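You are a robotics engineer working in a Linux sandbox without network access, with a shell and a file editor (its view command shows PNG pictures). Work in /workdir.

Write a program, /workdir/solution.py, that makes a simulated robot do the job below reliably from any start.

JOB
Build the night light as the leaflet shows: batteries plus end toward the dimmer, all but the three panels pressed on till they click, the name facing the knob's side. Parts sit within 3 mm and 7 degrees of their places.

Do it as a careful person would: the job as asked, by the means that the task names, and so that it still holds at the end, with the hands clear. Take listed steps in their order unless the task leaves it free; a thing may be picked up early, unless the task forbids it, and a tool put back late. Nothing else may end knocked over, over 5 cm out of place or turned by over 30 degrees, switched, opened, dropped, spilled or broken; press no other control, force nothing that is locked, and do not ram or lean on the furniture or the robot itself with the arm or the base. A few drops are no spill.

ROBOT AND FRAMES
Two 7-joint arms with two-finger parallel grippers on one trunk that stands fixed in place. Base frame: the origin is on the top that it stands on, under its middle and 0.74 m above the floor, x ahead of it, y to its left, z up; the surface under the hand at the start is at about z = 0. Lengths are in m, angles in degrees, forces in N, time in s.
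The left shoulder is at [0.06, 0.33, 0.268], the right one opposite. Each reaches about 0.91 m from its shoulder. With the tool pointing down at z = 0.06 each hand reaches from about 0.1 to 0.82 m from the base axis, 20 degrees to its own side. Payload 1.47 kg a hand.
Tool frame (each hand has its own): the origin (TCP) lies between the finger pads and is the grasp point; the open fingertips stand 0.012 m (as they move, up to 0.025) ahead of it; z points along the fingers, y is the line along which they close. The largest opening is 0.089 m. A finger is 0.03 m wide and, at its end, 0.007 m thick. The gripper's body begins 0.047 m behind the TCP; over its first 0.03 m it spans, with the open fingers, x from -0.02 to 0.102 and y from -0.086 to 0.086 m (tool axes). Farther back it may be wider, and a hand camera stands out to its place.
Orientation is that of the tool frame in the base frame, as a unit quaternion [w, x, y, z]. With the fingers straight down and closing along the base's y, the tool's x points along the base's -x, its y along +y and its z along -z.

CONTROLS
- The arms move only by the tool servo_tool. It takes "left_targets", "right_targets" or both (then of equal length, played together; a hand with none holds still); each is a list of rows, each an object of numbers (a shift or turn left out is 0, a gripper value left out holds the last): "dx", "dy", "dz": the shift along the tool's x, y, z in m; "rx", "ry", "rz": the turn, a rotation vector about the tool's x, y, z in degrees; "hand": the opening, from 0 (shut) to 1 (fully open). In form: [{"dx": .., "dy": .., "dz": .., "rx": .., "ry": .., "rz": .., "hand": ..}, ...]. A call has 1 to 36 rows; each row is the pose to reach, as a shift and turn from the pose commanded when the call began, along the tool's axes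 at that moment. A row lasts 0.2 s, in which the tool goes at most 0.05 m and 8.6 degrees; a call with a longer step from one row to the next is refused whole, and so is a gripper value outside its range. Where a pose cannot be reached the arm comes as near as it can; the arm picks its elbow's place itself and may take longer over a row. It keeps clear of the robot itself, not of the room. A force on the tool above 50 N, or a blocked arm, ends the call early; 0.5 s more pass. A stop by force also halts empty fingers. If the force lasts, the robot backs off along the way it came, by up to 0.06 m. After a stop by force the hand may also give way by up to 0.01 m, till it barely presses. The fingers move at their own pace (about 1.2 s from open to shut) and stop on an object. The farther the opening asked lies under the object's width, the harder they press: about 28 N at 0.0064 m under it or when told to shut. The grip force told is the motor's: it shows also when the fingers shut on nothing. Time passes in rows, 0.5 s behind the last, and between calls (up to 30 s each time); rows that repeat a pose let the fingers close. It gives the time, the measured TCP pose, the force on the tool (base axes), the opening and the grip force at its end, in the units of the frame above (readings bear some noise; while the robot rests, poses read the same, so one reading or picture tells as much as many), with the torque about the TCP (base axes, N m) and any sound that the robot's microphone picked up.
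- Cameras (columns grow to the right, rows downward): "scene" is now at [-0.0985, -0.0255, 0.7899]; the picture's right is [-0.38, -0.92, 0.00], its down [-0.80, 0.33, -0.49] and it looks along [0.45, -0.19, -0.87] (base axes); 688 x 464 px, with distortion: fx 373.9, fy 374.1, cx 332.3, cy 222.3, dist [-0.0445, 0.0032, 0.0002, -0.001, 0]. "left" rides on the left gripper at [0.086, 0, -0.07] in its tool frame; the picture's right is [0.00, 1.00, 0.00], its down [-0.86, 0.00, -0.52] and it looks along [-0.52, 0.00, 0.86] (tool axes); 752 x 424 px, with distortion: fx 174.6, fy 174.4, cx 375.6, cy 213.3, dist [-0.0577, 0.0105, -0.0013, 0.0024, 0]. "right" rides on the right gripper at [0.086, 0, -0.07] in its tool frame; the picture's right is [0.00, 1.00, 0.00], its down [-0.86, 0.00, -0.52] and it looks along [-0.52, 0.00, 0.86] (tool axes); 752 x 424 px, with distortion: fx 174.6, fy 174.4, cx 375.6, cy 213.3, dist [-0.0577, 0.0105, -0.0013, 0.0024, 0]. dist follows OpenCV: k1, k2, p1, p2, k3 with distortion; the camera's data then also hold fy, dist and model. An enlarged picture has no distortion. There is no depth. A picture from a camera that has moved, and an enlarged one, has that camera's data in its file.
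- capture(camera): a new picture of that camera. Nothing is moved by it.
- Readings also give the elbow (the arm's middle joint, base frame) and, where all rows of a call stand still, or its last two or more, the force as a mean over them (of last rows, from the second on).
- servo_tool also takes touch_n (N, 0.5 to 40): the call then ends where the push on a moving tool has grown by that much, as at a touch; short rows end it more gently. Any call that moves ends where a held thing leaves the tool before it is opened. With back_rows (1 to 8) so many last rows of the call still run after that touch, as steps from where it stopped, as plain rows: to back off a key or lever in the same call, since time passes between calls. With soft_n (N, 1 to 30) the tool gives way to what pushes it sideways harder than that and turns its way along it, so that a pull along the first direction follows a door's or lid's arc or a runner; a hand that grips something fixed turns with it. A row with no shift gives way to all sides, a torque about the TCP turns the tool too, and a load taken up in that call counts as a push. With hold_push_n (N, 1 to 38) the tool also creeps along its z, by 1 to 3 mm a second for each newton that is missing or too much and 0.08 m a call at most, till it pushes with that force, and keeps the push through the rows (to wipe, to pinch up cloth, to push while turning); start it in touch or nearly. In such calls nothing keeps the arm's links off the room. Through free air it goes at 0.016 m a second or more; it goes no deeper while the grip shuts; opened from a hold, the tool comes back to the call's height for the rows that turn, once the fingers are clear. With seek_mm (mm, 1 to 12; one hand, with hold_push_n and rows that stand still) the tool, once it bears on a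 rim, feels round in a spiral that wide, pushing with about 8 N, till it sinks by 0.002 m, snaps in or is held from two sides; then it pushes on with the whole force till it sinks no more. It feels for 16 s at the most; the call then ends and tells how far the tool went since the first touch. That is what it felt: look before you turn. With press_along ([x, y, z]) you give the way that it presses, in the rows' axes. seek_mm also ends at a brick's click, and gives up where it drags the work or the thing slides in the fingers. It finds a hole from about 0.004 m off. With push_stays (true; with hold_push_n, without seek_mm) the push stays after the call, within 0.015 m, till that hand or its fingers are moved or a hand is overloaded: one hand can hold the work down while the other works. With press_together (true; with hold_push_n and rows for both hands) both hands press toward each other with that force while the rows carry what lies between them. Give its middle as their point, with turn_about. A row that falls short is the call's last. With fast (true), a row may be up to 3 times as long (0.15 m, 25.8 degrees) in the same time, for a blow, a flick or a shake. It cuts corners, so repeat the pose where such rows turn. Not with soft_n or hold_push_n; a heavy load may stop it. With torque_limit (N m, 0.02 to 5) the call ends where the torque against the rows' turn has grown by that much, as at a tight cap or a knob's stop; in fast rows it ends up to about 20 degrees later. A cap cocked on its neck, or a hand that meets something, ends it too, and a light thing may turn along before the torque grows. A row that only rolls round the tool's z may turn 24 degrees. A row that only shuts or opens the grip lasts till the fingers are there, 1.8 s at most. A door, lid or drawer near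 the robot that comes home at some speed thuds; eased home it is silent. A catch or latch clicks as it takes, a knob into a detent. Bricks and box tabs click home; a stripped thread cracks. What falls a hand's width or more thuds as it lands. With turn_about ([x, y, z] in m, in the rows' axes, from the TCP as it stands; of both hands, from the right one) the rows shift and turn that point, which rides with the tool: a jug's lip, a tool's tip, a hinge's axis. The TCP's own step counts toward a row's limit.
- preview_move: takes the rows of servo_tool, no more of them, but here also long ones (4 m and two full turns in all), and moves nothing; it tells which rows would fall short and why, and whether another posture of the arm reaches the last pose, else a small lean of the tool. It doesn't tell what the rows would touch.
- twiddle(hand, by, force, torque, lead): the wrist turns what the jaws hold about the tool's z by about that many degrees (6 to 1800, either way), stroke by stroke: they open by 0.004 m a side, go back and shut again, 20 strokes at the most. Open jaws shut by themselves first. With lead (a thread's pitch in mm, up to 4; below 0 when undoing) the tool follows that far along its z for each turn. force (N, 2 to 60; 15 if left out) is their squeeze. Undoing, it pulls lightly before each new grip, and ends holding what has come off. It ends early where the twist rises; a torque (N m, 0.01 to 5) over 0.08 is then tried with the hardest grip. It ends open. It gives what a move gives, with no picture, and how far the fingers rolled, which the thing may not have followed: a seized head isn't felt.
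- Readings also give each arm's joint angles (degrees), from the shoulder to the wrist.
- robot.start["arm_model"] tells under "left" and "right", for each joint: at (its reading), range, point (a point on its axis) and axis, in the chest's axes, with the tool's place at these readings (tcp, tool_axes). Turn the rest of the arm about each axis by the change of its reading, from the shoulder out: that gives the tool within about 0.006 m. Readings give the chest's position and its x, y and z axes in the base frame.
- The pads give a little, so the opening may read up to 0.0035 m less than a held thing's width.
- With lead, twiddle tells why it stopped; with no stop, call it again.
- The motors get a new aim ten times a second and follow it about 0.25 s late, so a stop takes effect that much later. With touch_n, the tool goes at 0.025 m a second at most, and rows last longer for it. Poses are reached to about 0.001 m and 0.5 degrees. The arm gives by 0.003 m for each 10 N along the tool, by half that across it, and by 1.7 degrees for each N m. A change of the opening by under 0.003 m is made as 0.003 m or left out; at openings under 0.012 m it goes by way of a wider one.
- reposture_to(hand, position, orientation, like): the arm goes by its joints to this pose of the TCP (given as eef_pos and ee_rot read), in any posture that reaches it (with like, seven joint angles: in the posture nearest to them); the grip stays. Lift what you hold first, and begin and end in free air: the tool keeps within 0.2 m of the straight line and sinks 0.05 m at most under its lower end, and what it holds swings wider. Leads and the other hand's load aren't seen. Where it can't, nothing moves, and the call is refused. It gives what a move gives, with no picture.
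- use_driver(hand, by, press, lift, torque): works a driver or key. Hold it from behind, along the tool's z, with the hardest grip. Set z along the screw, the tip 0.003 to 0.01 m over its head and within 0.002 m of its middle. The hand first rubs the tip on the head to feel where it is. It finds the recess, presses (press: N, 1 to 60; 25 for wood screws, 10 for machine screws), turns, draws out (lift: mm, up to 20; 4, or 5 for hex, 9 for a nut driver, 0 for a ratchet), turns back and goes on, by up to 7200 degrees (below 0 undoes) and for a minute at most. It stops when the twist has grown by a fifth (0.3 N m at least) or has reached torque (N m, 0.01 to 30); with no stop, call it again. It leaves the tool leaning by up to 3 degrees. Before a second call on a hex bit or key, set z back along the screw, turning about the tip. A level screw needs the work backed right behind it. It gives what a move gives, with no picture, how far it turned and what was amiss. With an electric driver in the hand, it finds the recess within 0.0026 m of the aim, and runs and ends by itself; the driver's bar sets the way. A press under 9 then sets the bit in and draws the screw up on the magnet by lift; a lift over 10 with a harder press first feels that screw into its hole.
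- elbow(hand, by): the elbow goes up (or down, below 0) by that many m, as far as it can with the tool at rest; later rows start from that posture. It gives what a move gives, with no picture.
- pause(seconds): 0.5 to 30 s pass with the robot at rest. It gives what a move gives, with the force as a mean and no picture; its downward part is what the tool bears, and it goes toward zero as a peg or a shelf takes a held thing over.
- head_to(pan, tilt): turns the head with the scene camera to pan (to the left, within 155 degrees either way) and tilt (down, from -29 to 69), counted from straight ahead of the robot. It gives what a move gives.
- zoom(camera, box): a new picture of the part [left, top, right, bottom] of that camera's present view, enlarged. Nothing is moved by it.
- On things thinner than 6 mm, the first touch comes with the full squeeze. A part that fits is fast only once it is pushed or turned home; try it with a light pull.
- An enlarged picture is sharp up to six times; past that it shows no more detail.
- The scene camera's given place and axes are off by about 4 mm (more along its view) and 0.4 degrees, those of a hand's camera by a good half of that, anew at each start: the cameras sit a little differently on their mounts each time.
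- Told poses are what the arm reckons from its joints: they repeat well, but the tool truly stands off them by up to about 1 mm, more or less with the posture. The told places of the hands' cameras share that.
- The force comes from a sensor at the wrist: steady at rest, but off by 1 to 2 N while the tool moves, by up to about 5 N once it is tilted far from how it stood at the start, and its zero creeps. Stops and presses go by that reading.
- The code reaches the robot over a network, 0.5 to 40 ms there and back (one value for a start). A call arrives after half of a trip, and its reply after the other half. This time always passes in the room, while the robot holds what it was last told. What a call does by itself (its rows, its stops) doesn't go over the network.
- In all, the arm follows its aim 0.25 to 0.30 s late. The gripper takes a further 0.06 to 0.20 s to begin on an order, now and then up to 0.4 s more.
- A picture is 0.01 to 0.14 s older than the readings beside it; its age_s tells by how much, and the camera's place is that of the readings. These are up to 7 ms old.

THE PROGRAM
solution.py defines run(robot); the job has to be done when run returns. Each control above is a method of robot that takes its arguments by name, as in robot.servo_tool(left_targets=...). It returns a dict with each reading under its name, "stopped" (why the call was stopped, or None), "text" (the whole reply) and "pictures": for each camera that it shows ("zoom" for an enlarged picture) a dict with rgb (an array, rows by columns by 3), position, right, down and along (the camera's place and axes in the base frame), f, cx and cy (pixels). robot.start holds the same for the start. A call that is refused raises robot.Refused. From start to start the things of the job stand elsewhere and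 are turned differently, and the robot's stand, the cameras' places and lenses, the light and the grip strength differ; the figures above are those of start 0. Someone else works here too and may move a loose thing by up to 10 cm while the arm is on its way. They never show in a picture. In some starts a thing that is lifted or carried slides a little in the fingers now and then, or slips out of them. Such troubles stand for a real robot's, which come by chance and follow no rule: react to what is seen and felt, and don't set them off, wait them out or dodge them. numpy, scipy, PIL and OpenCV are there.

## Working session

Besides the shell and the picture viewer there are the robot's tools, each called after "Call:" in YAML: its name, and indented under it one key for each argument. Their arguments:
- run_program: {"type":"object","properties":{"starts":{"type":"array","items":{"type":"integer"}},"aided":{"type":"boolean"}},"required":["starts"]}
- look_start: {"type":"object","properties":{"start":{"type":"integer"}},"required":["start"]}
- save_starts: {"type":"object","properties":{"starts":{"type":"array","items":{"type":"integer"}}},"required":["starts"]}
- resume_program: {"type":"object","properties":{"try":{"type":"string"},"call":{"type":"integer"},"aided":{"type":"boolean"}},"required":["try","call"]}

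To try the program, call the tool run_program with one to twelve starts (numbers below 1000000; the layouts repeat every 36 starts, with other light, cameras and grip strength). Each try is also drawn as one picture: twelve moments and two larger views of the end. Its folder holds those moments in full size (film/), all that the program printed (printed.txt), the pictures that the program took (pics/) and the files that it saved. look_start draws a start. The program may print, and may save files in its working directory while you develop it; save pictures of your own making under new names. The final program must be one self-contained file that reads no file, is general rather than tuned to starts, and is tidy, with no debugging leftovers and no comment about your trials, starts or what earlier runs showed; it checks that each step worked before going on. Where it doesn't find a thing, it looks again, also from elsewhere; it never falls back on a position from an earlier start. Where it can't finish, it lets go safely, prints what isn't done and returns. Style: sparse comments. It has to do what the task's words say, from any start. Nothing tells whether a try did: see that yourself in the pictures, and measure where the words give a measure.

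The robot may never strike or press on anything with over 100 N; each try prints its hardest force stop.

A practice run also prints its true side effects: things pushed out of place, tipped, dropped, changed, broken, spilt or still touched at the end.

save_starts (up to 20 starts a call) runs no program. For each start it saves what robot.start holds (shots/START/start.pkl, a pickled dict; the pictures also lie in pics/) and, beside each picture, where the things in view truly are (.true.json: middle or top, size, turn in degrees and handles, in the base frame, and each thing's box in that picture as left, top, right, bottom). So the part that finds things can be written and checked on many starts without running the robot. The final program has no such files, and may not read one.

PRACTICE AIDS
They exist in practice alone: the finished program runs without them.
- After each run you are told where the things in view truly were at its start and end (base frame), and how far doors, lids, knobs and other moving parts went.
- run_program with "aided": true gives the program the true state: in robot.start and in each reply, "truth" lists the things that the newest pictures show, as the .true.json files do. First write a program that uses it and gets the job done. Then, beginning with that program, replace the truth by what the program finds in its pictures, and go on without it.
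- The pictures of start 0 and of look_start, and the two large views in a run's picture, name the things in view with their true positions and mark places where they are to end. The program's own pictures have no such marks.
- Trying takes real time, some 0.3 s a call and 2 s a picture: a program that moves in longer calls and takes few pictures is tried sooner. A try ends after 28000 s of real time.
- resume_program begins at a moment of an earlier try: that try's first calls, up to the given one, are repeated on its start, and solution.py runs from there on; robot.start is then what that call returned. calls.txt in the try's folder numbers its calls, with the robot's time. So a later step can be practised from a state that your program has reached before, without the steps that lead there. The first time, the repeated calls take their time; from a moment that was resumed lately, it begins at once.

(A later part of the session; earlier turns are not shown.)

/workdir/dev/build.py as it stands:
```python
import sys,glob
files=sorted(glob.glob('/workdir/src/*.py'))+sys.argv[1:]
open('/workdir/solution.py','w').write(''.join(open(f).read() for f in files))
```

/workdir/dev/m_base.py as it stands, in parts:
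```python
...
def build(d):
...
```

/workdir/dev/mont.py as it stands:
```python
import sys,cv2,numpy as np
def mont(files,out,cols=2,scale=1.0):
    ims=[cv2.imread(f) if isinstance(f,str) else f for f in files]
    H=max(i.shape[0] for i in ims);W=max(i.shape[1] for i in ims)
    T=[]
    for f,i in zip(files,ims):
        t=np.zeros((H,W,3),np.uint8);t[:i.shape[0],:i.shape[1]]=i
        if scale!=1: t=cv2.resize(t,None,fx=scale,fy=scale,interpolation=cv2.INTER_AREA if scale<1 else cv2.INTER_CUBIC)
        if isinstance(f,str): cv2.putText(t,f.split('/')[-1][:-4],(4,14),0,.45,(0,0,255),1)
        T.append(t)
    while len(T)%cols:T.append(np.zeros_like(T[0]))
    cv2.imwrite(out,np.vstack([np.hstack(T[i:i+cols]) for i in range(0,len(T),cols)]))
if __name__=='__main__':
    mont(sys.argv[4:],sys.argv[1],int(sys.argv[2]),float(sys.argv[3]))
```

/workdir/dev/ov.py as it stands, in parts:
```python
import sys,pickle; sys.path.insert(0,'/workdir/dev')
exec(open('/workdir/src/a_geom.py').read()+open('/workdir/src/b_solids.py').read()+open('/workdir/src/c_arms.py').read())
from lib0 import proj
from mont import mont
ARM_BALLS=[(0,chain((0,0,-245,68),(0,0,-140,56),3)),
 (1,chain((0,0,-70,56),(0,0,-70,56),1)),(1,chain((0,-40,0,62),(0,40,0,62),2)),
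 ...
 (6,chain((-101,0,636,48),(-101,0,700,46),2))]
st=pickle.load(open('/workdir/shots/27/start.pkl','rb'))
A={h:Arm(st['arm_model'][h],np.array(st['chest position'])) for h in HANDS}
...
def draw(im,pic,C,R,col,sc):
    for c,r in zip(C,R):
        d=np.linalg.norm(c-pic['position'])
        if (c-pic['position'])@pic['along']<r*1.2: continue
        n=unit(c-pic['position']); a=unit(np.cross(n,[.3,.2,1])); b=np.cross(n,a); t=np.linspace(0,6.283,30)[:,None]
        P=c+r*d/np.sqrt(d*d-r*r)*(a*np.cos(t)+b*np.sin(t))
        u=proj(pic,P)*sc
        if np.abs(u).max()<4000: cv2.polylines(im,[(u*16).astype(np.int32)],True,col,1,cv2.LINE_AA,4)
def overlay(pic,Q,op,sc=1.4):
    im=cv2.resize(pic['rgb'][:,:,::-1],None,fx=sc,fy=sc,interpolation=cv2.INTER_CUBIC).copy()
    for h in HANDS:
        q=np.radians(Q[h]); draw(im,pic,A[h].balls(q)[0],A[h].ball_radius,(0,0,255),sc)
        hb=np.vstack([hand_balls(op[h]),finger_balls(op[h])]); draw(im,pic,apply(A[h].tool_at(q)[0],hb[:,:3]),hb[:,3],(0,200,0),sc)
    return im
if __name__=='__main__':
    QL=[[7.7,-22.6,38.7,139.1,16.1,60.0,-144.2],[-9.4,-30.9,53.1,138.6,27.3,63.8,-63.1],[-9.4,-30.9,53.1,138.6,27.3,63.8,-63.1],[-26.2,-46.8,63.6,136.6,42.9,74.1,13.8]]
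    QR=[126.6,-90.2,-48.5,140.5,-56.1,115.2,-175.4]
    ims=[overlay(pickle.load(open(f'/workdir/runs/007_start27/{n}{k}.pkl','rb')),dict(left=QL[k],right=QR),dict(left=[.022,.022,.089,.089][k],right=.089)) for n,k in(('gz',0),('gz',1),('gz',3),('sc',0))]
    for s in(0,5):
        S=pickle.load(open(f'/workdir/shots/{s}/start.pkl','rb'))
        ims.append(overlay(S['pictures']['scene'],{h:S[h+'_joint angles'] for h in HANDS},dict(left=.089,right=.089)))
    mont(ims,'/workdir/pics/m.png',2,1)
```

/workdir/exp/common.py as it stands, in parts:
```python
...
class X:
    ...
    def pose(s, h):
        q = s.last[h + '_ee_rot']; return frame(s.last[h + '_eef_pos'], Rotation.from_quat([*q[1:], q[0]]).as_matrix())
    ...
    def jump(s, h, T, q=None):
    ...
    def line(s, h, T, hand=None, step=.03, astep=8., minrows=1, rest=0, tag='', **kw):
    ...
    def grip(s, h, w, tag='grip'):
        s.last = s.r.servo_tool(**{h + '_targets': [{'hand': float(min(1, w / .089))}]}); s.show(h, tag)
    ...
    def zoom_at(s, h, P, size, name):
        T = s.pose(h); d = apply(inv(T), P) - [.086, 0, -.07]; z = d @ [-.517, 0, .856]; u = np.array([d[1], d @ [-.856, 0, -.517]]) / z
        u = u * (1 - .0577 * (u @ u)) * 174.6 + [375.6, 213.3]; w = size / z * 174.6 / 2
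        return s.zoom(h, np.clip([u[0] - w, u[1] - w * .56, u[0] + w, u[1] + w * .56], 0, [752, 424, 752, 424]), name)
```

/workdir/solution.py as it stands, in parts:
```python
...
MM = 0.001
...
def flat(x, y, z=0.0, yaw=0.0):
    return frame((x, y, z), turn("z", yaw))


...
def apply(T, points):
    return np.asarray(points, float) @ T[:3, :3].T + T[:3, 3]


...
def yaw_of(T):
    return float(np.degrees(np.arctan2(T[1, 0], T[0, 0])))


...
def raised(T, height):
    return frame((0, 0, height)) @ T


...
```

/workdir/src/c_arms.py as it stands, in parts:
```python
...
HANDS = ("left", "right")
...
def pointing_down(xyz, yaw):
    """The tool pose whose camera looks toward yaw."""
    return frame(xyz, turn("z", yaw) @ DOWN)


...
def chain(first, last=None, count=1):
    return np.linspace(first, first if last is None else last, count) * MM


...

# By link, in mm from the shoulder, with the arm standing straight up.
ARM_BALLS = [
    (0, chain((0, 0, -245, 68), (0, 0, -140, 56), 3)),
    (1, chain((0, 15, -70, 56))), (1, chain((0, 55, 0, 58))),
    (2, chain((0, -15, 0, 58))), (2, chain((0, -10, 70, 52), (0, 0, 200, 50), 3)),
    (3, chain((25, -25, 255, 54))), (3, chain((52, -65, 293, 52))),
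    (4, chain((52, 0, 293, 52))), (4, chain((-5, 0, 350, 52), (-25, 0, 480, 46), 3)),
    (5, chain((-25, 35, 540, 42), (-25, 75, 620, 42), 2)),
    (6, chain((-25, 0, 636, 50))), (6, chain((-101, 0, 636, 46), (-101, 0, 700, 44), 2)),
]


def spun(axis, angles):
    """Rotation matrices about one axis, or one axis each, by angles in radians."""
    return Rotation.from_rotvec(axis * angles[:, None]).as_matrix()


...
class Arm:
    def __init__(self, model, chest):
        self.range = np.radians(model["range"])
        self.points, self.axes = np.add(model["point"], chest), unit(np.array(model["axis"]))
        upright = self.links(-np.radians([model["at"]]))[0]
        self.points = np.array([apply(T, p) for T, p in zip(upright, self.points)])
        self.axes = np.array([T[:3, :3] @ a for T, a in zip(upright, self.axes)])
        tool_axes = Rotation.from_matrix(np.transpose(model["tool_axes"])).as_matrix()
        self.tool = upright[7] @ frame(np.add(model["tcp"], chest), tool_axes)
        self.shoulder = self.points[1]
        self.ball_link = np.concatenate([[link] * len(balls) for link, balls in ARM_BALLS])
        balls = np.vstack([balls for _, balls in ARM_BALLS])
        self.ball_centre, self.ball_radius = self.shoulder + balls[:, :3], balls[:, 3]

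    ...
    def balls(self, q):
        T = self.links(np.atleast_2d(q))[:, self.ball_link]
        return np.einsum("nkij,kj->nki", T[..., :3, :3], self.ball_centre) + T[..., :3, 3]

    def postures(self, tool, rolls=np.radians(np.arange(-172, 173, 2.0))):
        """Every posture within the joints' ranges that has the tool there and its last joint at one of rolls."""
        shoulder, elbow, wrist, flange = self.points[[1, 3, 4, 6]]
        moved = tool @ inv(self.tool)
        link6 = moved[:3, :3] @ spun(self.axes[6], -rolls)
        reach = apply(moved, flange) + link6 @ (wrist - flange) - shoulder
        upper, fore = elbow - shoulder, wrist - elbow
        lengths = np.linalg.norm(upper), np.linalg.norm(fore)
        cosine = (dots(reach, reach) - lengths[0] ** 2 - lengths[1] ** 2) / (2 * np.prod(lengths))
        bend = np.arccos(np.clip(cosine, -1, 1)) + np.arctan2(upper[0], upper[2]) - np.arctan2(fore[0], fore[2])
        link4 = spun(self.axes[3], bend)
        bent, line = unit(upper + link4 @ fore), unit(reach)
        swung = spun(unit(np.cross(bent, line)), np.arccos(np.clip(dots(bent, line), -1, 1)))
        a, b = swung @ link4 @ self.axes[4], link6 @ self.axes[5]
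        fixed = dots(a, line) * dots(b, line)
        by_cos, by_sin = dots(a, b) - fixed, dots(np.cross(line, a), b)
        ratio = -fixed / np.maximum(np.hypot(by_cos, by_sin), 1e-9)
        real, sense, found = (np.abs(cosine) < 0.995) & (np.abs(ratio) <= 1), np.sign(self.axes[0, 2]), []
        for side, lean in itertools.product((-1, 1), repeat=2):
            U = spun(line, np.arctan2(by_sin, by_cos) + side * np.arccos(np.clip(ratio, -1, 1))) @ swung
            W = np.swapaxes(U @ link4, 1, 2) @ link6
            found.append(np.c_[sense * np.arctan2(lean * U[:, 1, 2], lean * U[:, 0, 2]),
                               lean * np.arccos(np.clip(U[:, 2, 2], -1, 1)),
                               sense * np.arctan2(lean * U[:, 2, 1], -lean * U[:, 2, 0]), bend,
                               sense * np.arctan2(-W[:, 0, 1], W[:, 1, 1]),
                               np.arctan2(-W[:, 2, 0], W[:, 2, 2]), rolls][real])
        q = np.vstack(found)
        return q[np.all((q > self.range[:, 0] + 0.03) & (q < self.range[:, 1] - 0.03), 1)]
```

View /workdir/pics/m.png

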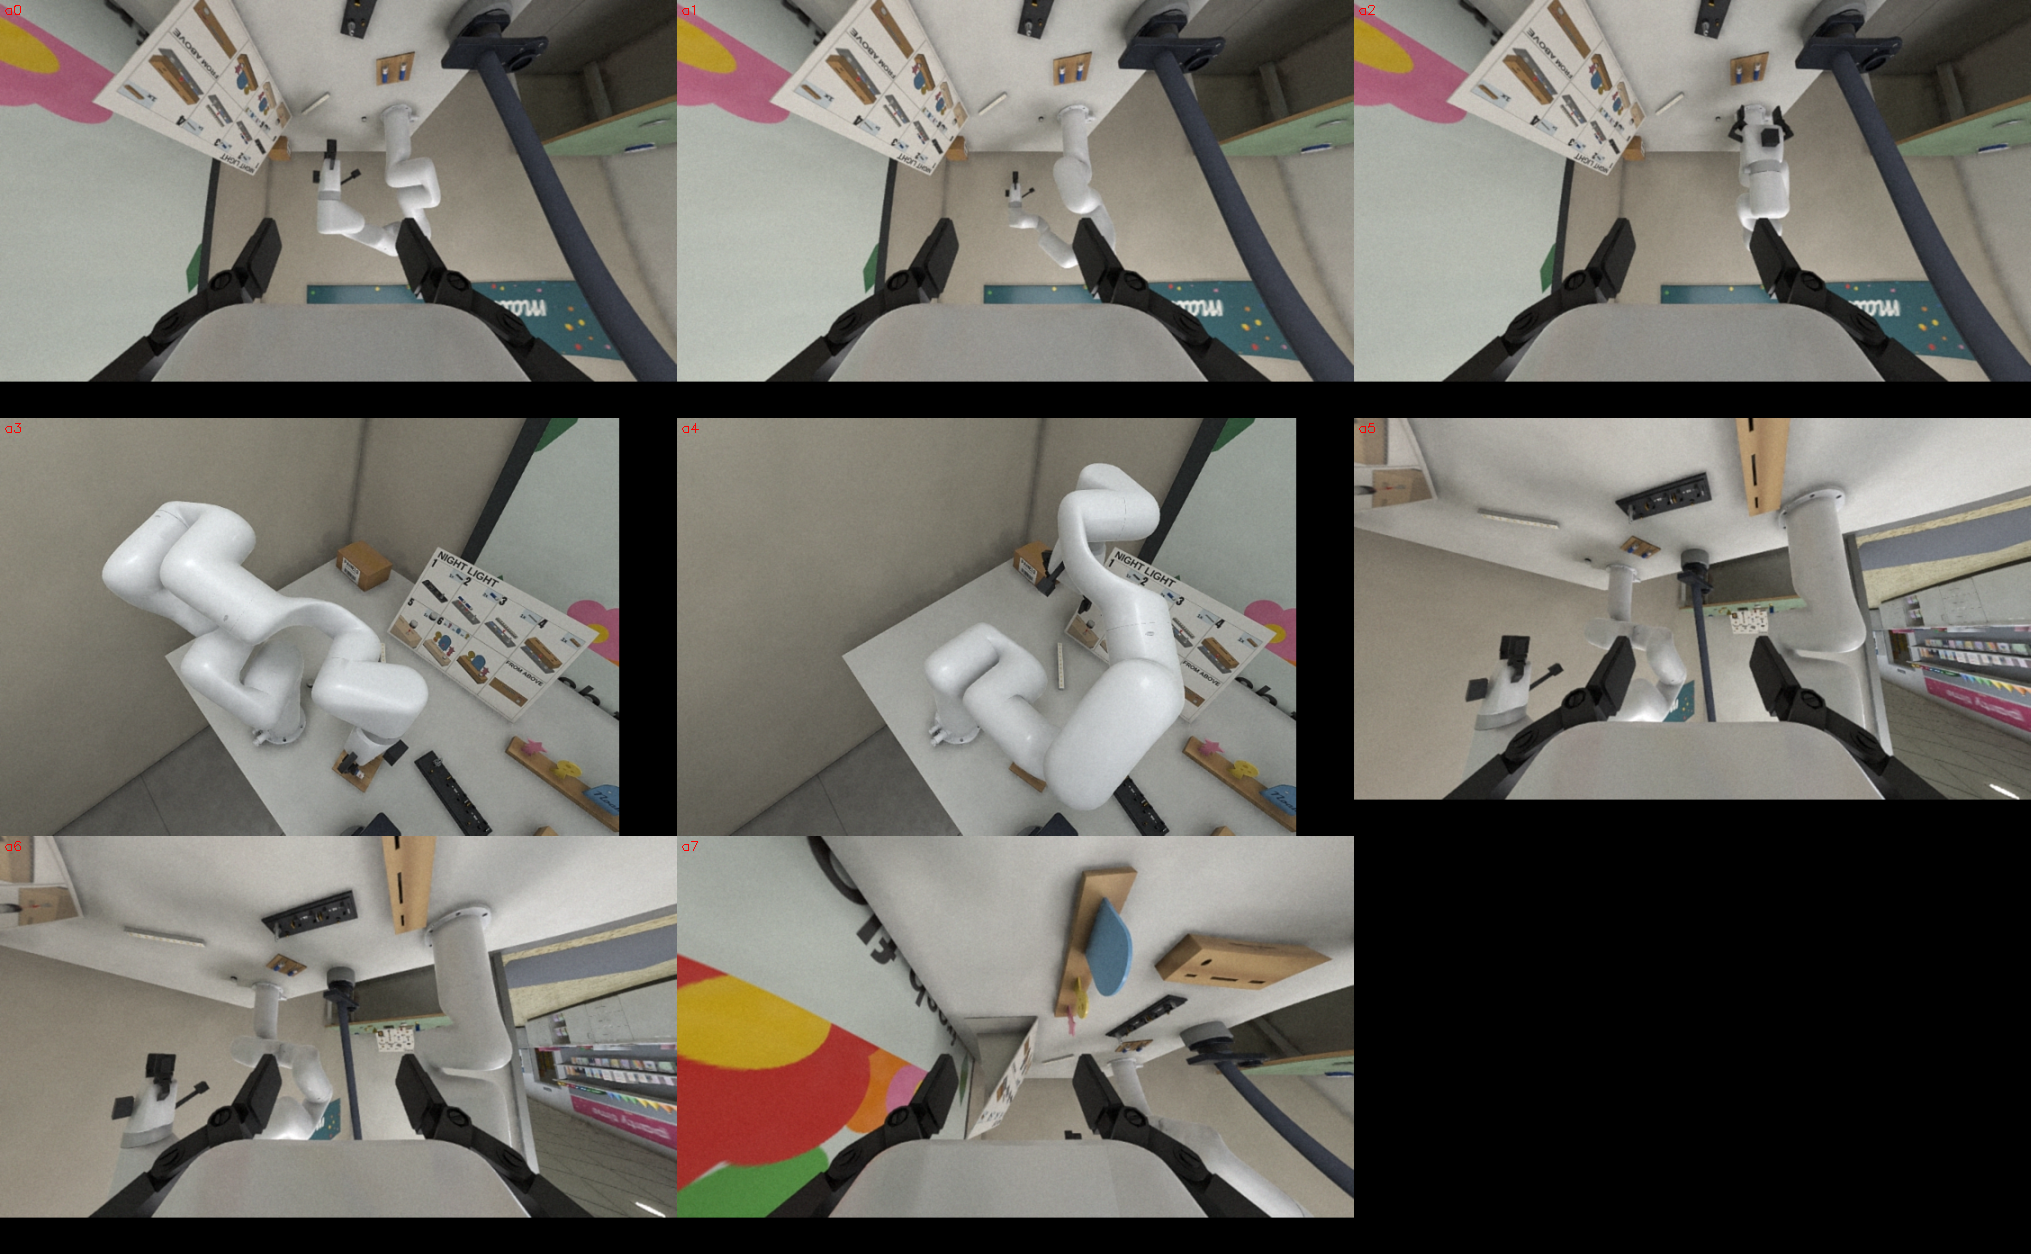

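```bash
cd /workdir && python3 - <<'EOF'
import re
s=open('src/c_arms.py').read()
a=s.index('ARM_BALLS = ['); b=s.index('def spun')
s=s[:a]+'''ARM_BALLS = [
    (0, chain((0, 0, -245, 68), (0, 0, -140, 52), 3)),
    (1, chain((0, 20, -75, 54))), (1, chain((0, 80, -50, 48), (0, 80, 0, 52), 2)),
    (2, chain((0, -10, 0, 54), (0, -15, 70, 50), 2)), (2, chain((0, 0, 130, 50), (0, 0, 200, 50), 2)),
    (3, chain((20, 45, 230, 48))), (3, chain((52, 75, 293, 50))),
    (4, chain((52, 0, 293, 52))), (4, chain((-5, 0, 350, 52), (-25, 0, 480, 46), 3)),
    (5, chain((-25, -45, 530, 38))), (5, chain((-25, -68, 580, 36), (-25, -65, 636, 42), 2)),
    (6, chain((-25, 0, 636, 50))), (6, chain((-101, 0, 620, 46), (-101, 0, 700, 44), 2)),
]
MAST_BALLS = np.vstack([chain((-15, 0, 25, 52)), chain((50, 0, 100, 30), (-70, 0, 100, 36), 4),
                        chain((-25, 0, 140, 26), (-140, 0, 720, 26), 16), chain((-130, 0, 790, 80))])


'''+s[b:]
open('src/c_arms.py','w').write(s)
s=open('dev/ov.py').read()
a=s.index('ARM_BALLS=['); b=s.index('st=pickle')
s=s[:a]+s[b:]
a=s.index("if __name__")
s=s[:a].replace("    return im","    draw(im,pic,MAST_BALLS[:,:3],MAST_BALLS[:,3],(255,255,0),sc)\n    return im")+'''if __name__=='__main__':
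    ims=[]
    for n,crop in(('a3',(80,60,500,400)),('a4',(200,30,620,450)),('a0',(300,0,752,340)),('a5',(150,50,570,390)),('a7',(250,100,670,424)),('a1',(280,0,700,340))):
        pic=pickle.load(open(f'/workdir/runs/008_start27/{n}.pkl','rb')); R=pic['reading']
        sc=1.6; im=overlay(pic,{h:R[h+'_joint angles'] for h in HANDS},dict(left=.089,right=.089),sc); c=(np.array(crop)*sc).astype(int); ims.append(im[c[1]:c[3],c[0]:c[2]])
    mont(ims,'/workdir/pics/m.png',3,1)
'''
open('dev/ov.py','w').write(s)
EOF
python3 dev/ov.py >/dev/null
```

```text
(no output)
```

View /workdir/pics/m.png

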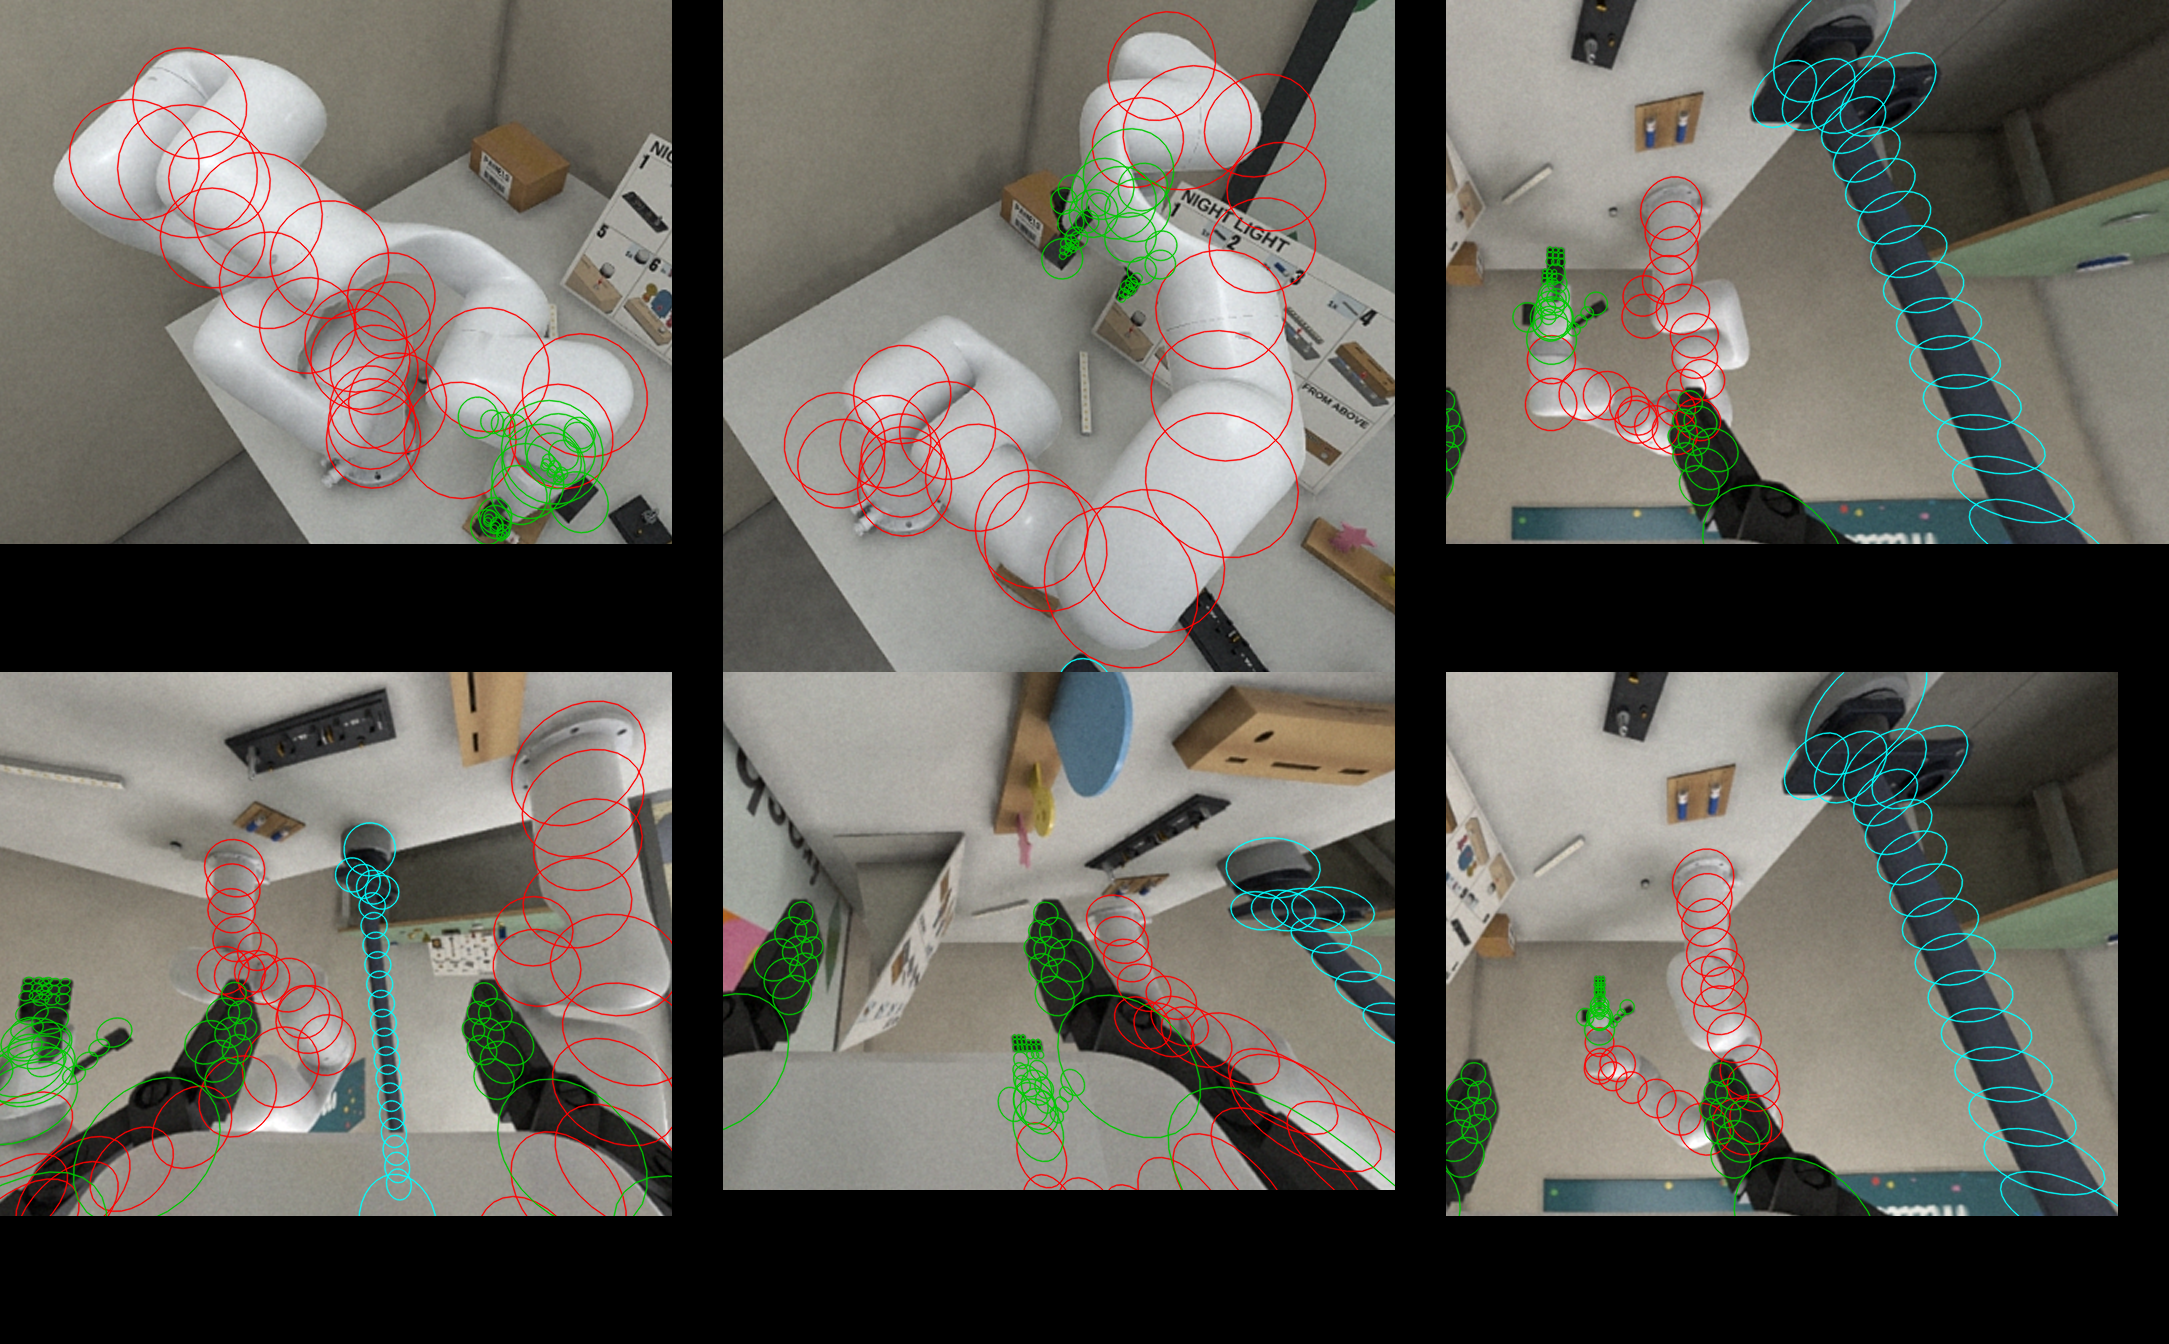

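```bash
cd /workdir && python3 - <<'EOF'
s=open('src/c_arms.py').read()
a=s.index('ARM_BALLS = ['); b=s.index('MAST_BALLS')
s=s[:a]+'''ARM_BALLS = [
    (0, chain((0, 0, -245, 68), (0, 0, -140, 52), 3)),
    (1, chain((0, 15, -75, 54), (0, 40, 0, 54), 2)),
    (2, chain((0, -25, 0, 50))), (2, chain((0, -80, 0, 50), (0, -65, 110, 50), 3)),
    (2, chain((0, 0, 115, 50), (0, 0, 190, 50), 2)),
    (3, chain((15, 30, 235, 50), (52, 45, 293, 50), 2)),
    (4, chain((52, -15, 293, 48))), (4, chain((52, -70, 293, 48), (-15, -55, 370, 46), 3)),
    (4, chain((-20, 0, 380, 48), (-25, 0, 480, 46), 3)),
    (5, chain((-25, 50, 525, 36))), (5, chain((-25, 75, 580, 34), (-25, 65, 636, 42), 2)),
    (6, chain((-25, -5, 636, 50))), (6, chain((-101, 0, 620, 46), (-101, 0, 700, 44), 2)),
]
'''+s[b:]
open('src/c_arms.py','w').write(s)
s=open('dev/ov.py').read()
s=s.replace("('a5',(150,50,570,390)),('a7',(250,100,670,424)),","").replace("    mont(ims","""    for k in(0,5):
        S=pickle.load(open(f'/workdir/shots/{k}/start.pkl','rb'))
        ims.append(overlay(S['pictures']['scene'],{h:S[h+'_joint angles'] for h in HANDS},dict(left=.089,right=.089),1.05))
    mont(ims""")
open('dev/ov.py','w').write(s)
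EOF
python3 dev/ov.py >/dev/null
```

```text
(no output)
```

View /workdir/pics/m.png

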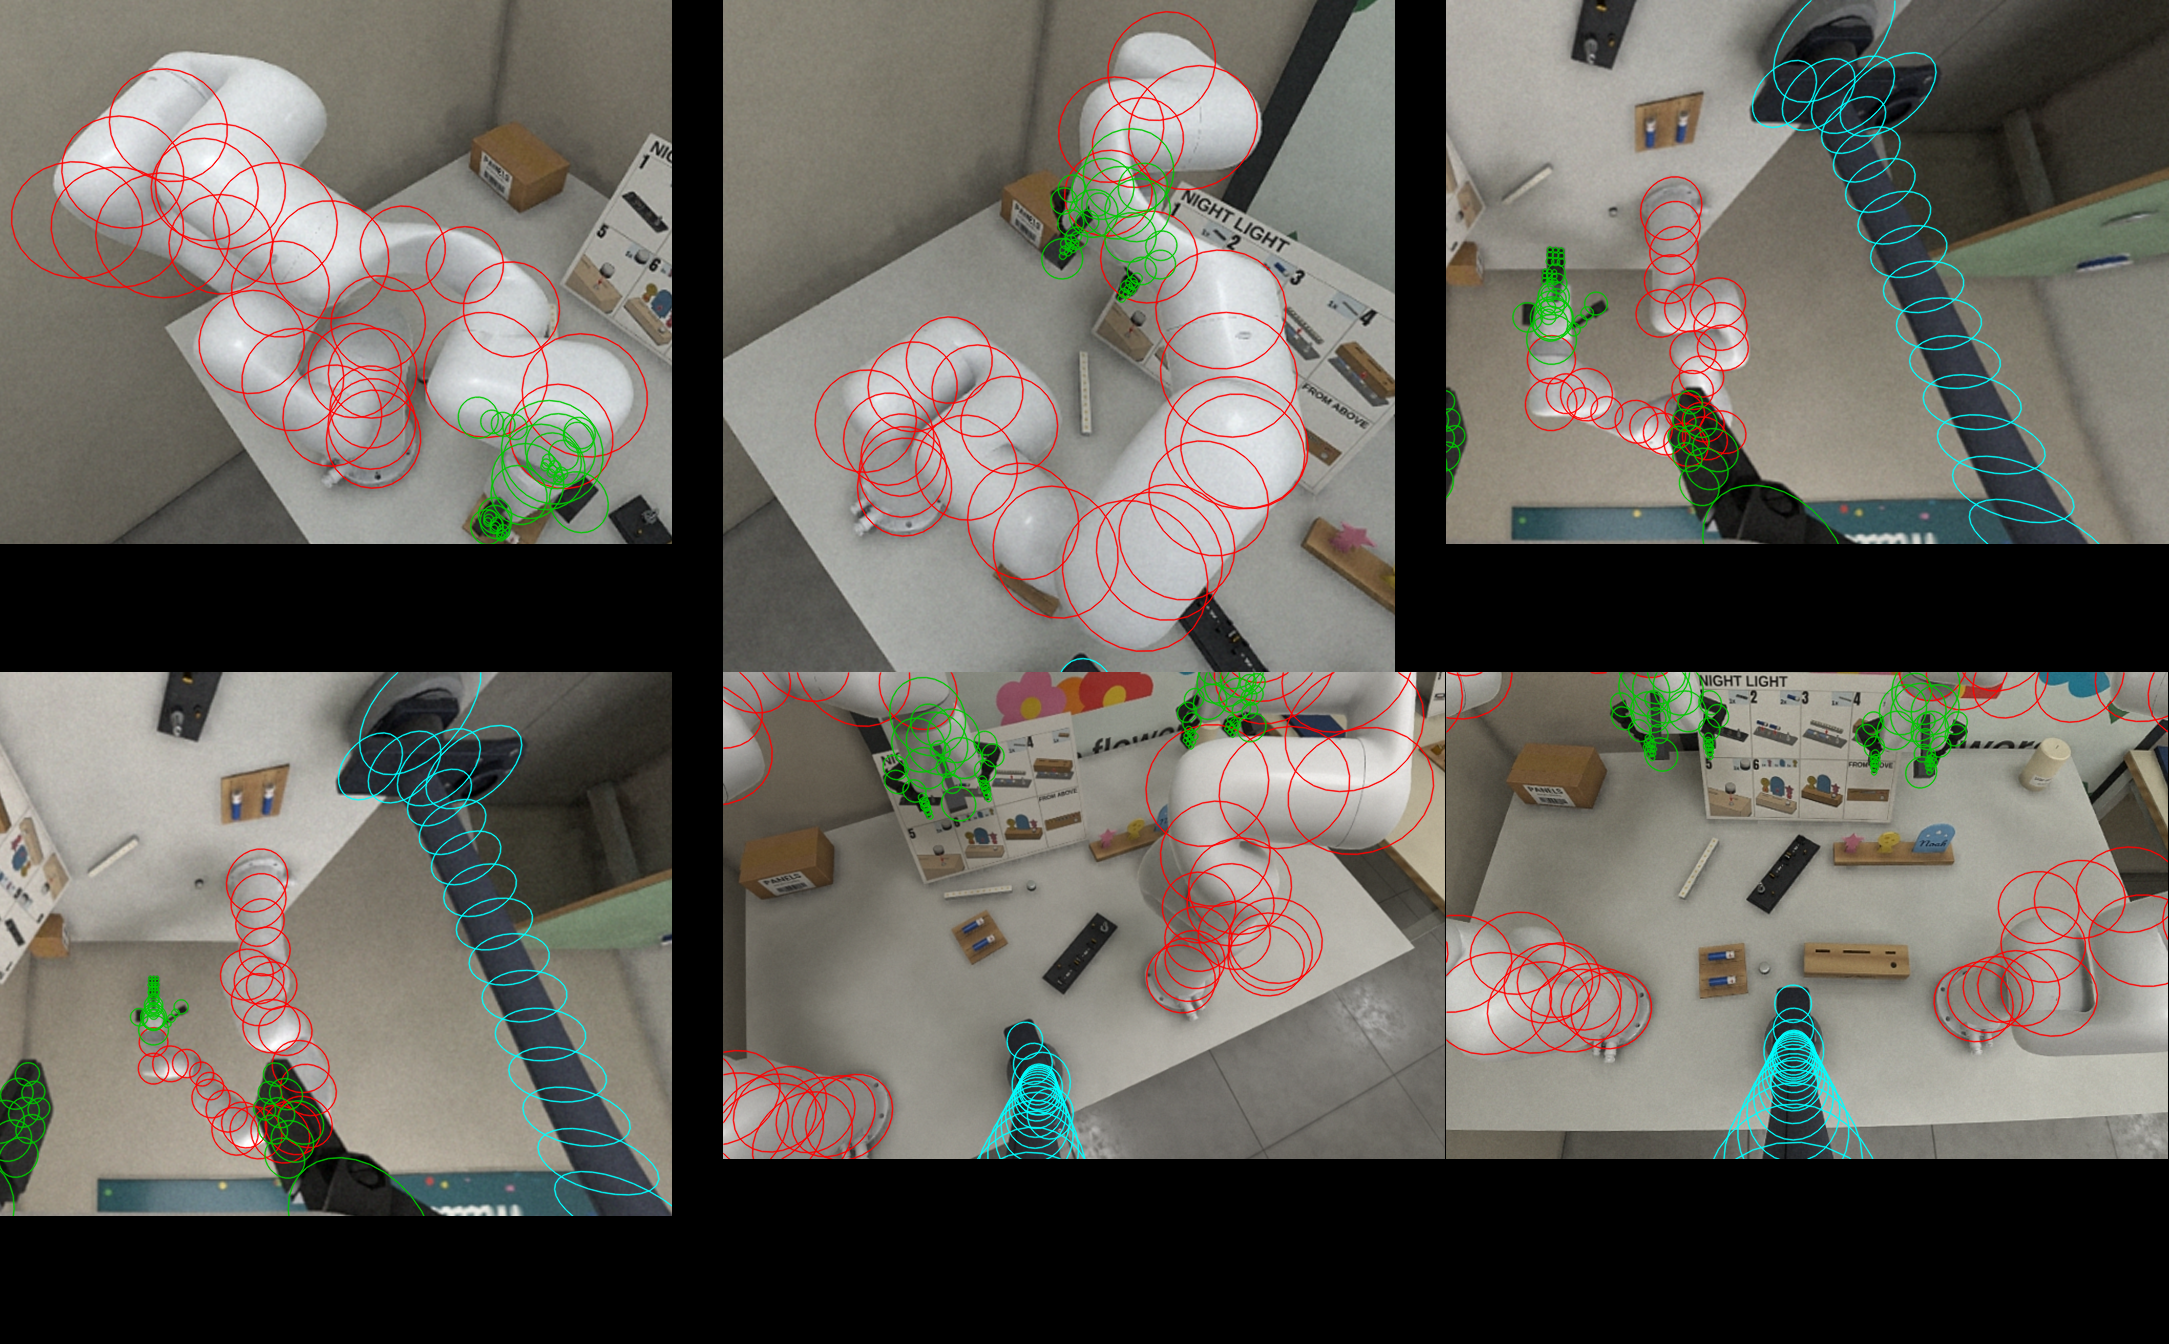

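```bash
cd /workdir && python3 - <<'EOF'
s=open('src/c_arms.py').read()
s=s.replace('''    (3, chain((15, 30, 235, 50), (52, 45, 293, 50), 2)),
    (4, chain((52, -15, 293, 48))), (4, chain((52, -70, 293, 48), (-15, -55, 370, 46), 3)),
''','''    (3, chain((10, 0, 240, 50))), (3, chain((52, -30, 293, 48), (52, 20, 293, 48), 2)),
    (4, chain((52, 72, 293, 48), (-20, 55, 380, 46), 3)),
''').replace("# By link, in mm from the shoulder, with the arm standing straight up.","# By link, in mm from the shoulder of the upright left arm; the right arm is its mirror image.")
s=s.replace("        self.ball_centre, self.ball_radius = self.shoulder + balls[:, :3], balls[:, 3]","        self.sense = np.sign(self.axes[0, 2])\n        self.ball_centre, self.ball_radius = self.shoulder + balls[:, :3] * (1, -self.sense, 1), balls[:, 3]")
s=s.replace("real, sense, found = (np.abs(cosine) < 0.995) & (np.abs(ratio) <= 1), np.sign(self.axes[0, 2]), []","real, sense, found = (np.abs(cosine) < 0.995) & (np.abs(ratio) <= 1), self.sense, []")
open('src/c_arms.py','w').write(s)
EOF
python3 dev/ov.py >/dev/null; python3 - <<'EOF'
import cv2
im=cv2.imread('/workdir/pics/m.png'); cv2.imwrite('/workdir/pics/m.png',cv2.resize(im[:1200],None,fx=.7,fy=.7,interpolation=cv2.INTER_AREA))
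EOF
```

```text
(no output)
```

View /workdir/pics/m.png

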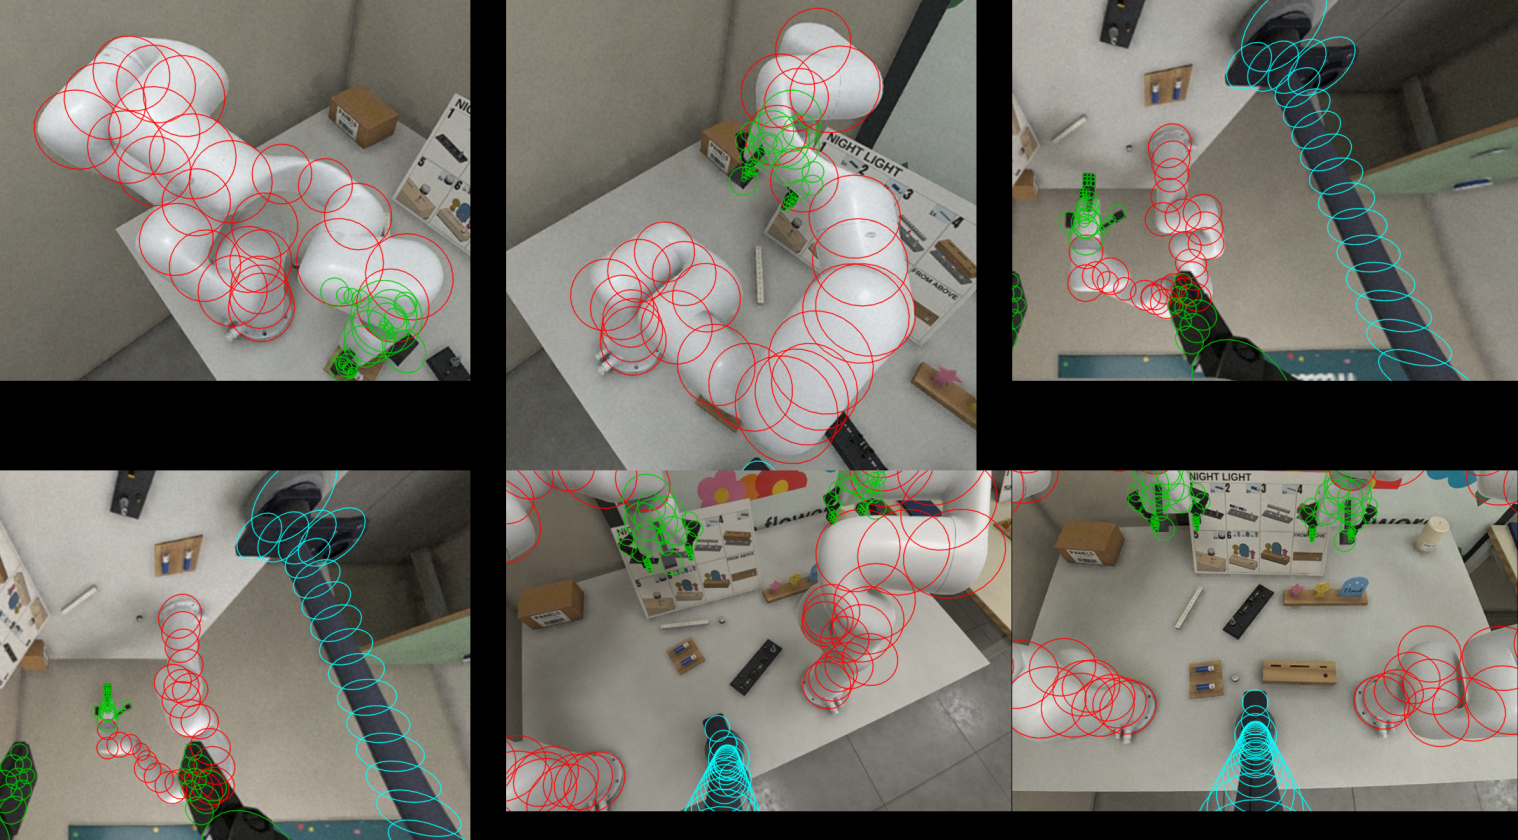

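```bash
cd /workdir && sed -i 's/(3, chain((10, 0, 240, 50)))/(3, chain((10, -25, 245, 56)))/' src/c_arms.py
cat > exp/e2.py <<'EOF'
BASE = flat(.247, -.062, 0, 77)
def at(T, x, y, z, yaw=0): 
    P = T @ flat(x * MM, y * MM, z * MM, yaw); return pointing_down(P[:3, 3], yaw_of(P))
def run(robot):
    x = X(robot)
    x.grip('right', .02); x.grip('left', .03)
    x.jump('right', pointing_down((.385, -.236, .2), 270))
    x.line('right', pointing_down((.385, -.236, .085), 270))
    cell = flat(.162, .133, 0, -76)
    x.jump('left', at(cell, 0, 0, 120, 180))
    x.line('left', at(cell, 0, 0, 13 + 24.9 - 3, 180)); x.zoom_at('left', cell[:3, 3] + [0, 0, .013], .1, 'b0')
    x.grip('left', 0)
    x.line('left', at(cell, 0, 0, 120, 180)); x.zoom_at('left', x.pose('left')[:3, 3] - [0, 0, .022], .1, 'b1')
    x.jump('left', at(BASE, -60.2, -11, 120, 180))
    x.line('left', at(BASE, -60.2, -11, 58, 180)); P = apply(BASE, [-.06, -.011, .025])
    x.zoom_at('left', P, .12, 'b2'); x.zoom_at('right', P, .1, 'b3')
    for z in range(56, 36, -2):
        x.line('left', at(BASE, -60.2, -11, z, 180), rest=1, tag=f'z{z}')
        if abs(x.last['left_ft_force'][2]) > 25: break
        if z == 50: x.zoom_at('right', P, .1, 'b4')
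    print(x.last['text'])
    x.zoom_at('right', P, .1, 'b5'); x.zoom_at('left', P, .12, 'b6')
    x.line('left', raised(x.pose('left'), .001)); x.grip('left', .02)
    x.line('left', raised(x.pose('left'), .04))
    x.zoom_at('right', P, .1, 'b7'); x.zoom_at('left', P, .12, 'b8')
EOF
python3 dev/build.py exp/common.py exp/e2.py
```

```text
(no output)
```

Call:
run_program:
  starts: [27]
  aided: true

```text
start 27: the program ran to its end; ended at 32 s after 32 calls; force stops 0; side effects: none; picture: runs/009_start27/film.png
truly, at the start (base frame, m): night light base middle [0.247, -0.062, 0.026], turned 77.0 degrees; yellow moon panel middle [0.471, -0.206, 0.046], turned -84.0 degrees; blue name panel middle [0.48, -0.3, 0.06], turned -84.0 degrees; pink star panel middle [0.464, -0.131, 0.046], turned -84.0 degrees; battery middle [0.114, 0.121, 0.013], turned -76.0 degrees; battery middle [0.162, 0.133, 0.013], turned -76.0 degrees; white light strip middle [0.392, 0.267, 0.007], turned 42.0 degrees; wooden cover middle [0.24, -0.252, 0.018], turned -6.0 degrees; dimmer knob middle [0.188, 0.361, 0.009], turned 169.0 degrees; leaflet middle [0.605, 0.138, 0.133], turned -87.0 degrees; panel stand middle [0.473, -0.225, 0.009], turned -84.0 degrees; stock carton middle [0.65, 0.59, 0.04], turned -97.0 degrees
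truly, at the end (base frame, m): night light base middle [0.247, -0.061, 0.026], turned 77.0 degrees; yellow moon panel middle [0.471, -0.206, 0.046], turned -84.0 degrees; blue name panel middle [0.48, -0.3, 0.06], turned -84.0 degrees; pink star panel middle [0.464, -0.131, 0.046], turned -84.0 degrees; battery middle [0.113, 0.121, 0.013], turned -76.0 degrees; battery middle [0.245, -0.122, 0.029], turned 77.0 degrees; white light strip middle [0.392, 0.267, 0.007], turned 42.0 degrees; wooden cover middle [0.24, -0.252, 0.018], turned -6.0 degrees; dimmer knob middle [0.188, 0.361, 0.009], turned 169.0 degrees; panel stand middle [0.473, -0.225, 0.009], turned -84.0 degrees; battery board middle [0.137, 0.127, 0.005], turned -76.0 degrees; pillar candle middle [0.65, -0.55, 0.055], turned -83.0 degrees; leaflet middle [0.605, 0.138, 0.133], turned -87.0 degrees
dq 158.8 qerr [-4.63 -0.08  4.6   0.2  -1.01 -0.25  0.7 ] err [ 0.3   0.26  0.3   0.14 -0.18 -0.09] None
 t=19.1 left [ 244.5 -123.4   57.4] F [-0.1, 0.1, -0.3] M [-0.02, -0.02, 0.0] op 0.0144 27.9 stopped None [] {}
z56 t=20.1 left [ 244.4 -122.9   56. ] F [-0.1, -0.2, -0.1] M [0.03, -0.02, 0.0] op 0.0144 28.0 stopped None [] {}
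z54 t=21.1 left [ 244.3 -123.1   53.7] F [0.2, 0.4, -0.3] M [-0.05, 0.03, 0.0] op 0.0144 27.6 stopped None [] {}
z52 t=22.0 left [ 244.4 -123.5   52.4] F [-0.4, -1.1, 1.0] M [-0.01, -0.01, 0.0] op 0.0144 28.0 stopped None [] {}
z50 t=22.9 left [ 244.2 -123.6   51.6] F [-0.6, 0.1, 3.0] M [0.0, 0.0, 0.0] op 0.0144 27.8 stopped None [] {}
z48 t=23.9 left [ 244.  -123.6   50.6] F [-1.0, 1.4, 5.6] M [0.05, 0.03, -0.02] op 0.0144 27.8 stopped None [] {}
z46 t=24.9 left [ 244.  -123.7   50.3] F [-1.4, 1.5, 8.3] M [0.09, 0.04, 0.01] op 0.0144 27.5 stopped None [] {}
z44 t=25.8 left [ 244.1 -123.7   50.2] F [-2.3, 3.3, 12.7] M [0.13, 0.07, 0.01] op 0.0144 28.1 stopped None [] {}
z42 t=26.7 left [ 244.1 -123.6   50.1] F [-3.4, 6.6, 16.8] M [0.03, 0.1, -0.02] op 0.0144 27.7 stopped None [] {}
z40 t=27.7 left [ 244.4 -123.4   50.1] F [-4.4, 8.7, 20.9] M [0.04, 0.13, -0.02] op 0.0144 27.9 stopped None [] {}
z38 t=28.6 left [ 244.4 -123.4   50.1] F [-5.2, 10.9, 25.7] M [0.07, 0.17, -0.04] op 0.0144 28.3 stopped None [] {}
time: 28.6
left_eef_pos: [0.2444, -0.1234, 0.0501]
left_ee_rot: [0.003, 0.783, 0.623, -0.005]
left_ft_force: [-5.2, 10.9, 25.7]
left_moment: [0.07, 0.17, -0.04]
left_opening: 0.0144
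left_grip_force: 28.3
left_joint angles: [70.3, 19.4, -2.5, 124.4, 2.2, 35.7, 143.0]
left_elbow: [0.1121, 0.193, 0.5268]
right_eef_pos: [0.3848, -0.2362, 0.0854]
right_ee_rot: [0.002, 0.706, 0.708, -0.001]
right_ft_force: [-0.1, 0.1, 0.2]
right_moment: [-0.03, -0.01, 0.0]
right_opening: 0.02
right_grip_force: 0.0
right_joint angles: [15.8, -10.2, 0.4, 154.6, -0.2, 35.5, -73.8]
right_elbow: [0.0601, -0.3299, 0.5661]
left joints allow a turn about the tool's z of: [360.0, -60.0]
chest position: [-0.0, -0.0001, 0.268]
chest axes: [[1.0, 0.0, 0.0002], [0.0, 1.0, -0.0001], [-0.0002, 0.0001, 1.0]]
head pan, tilt: [5.0, 63.3]
 t=29.6 left [ 244.4 -123.2   50.1] F [0.1, -0.9, -1.6] M [-0.05, 0.0, -0.01] op 0.0144 28.2 stopped None [] {}
grip t=30.5 left [ 244.5 -123.6   51. ] F [0.1, -0.3, -0.3] M [0.05, 0.01, 0.0] op 0.0204 0.1 stopped None [] {}
 t=31.4 left [ 244.2 -123.6   91.3] F [0.0, 0.0, -0.7] M [0.0, -0.01, -0.01] op 0.0204 0.1 stopped None [] {}
```

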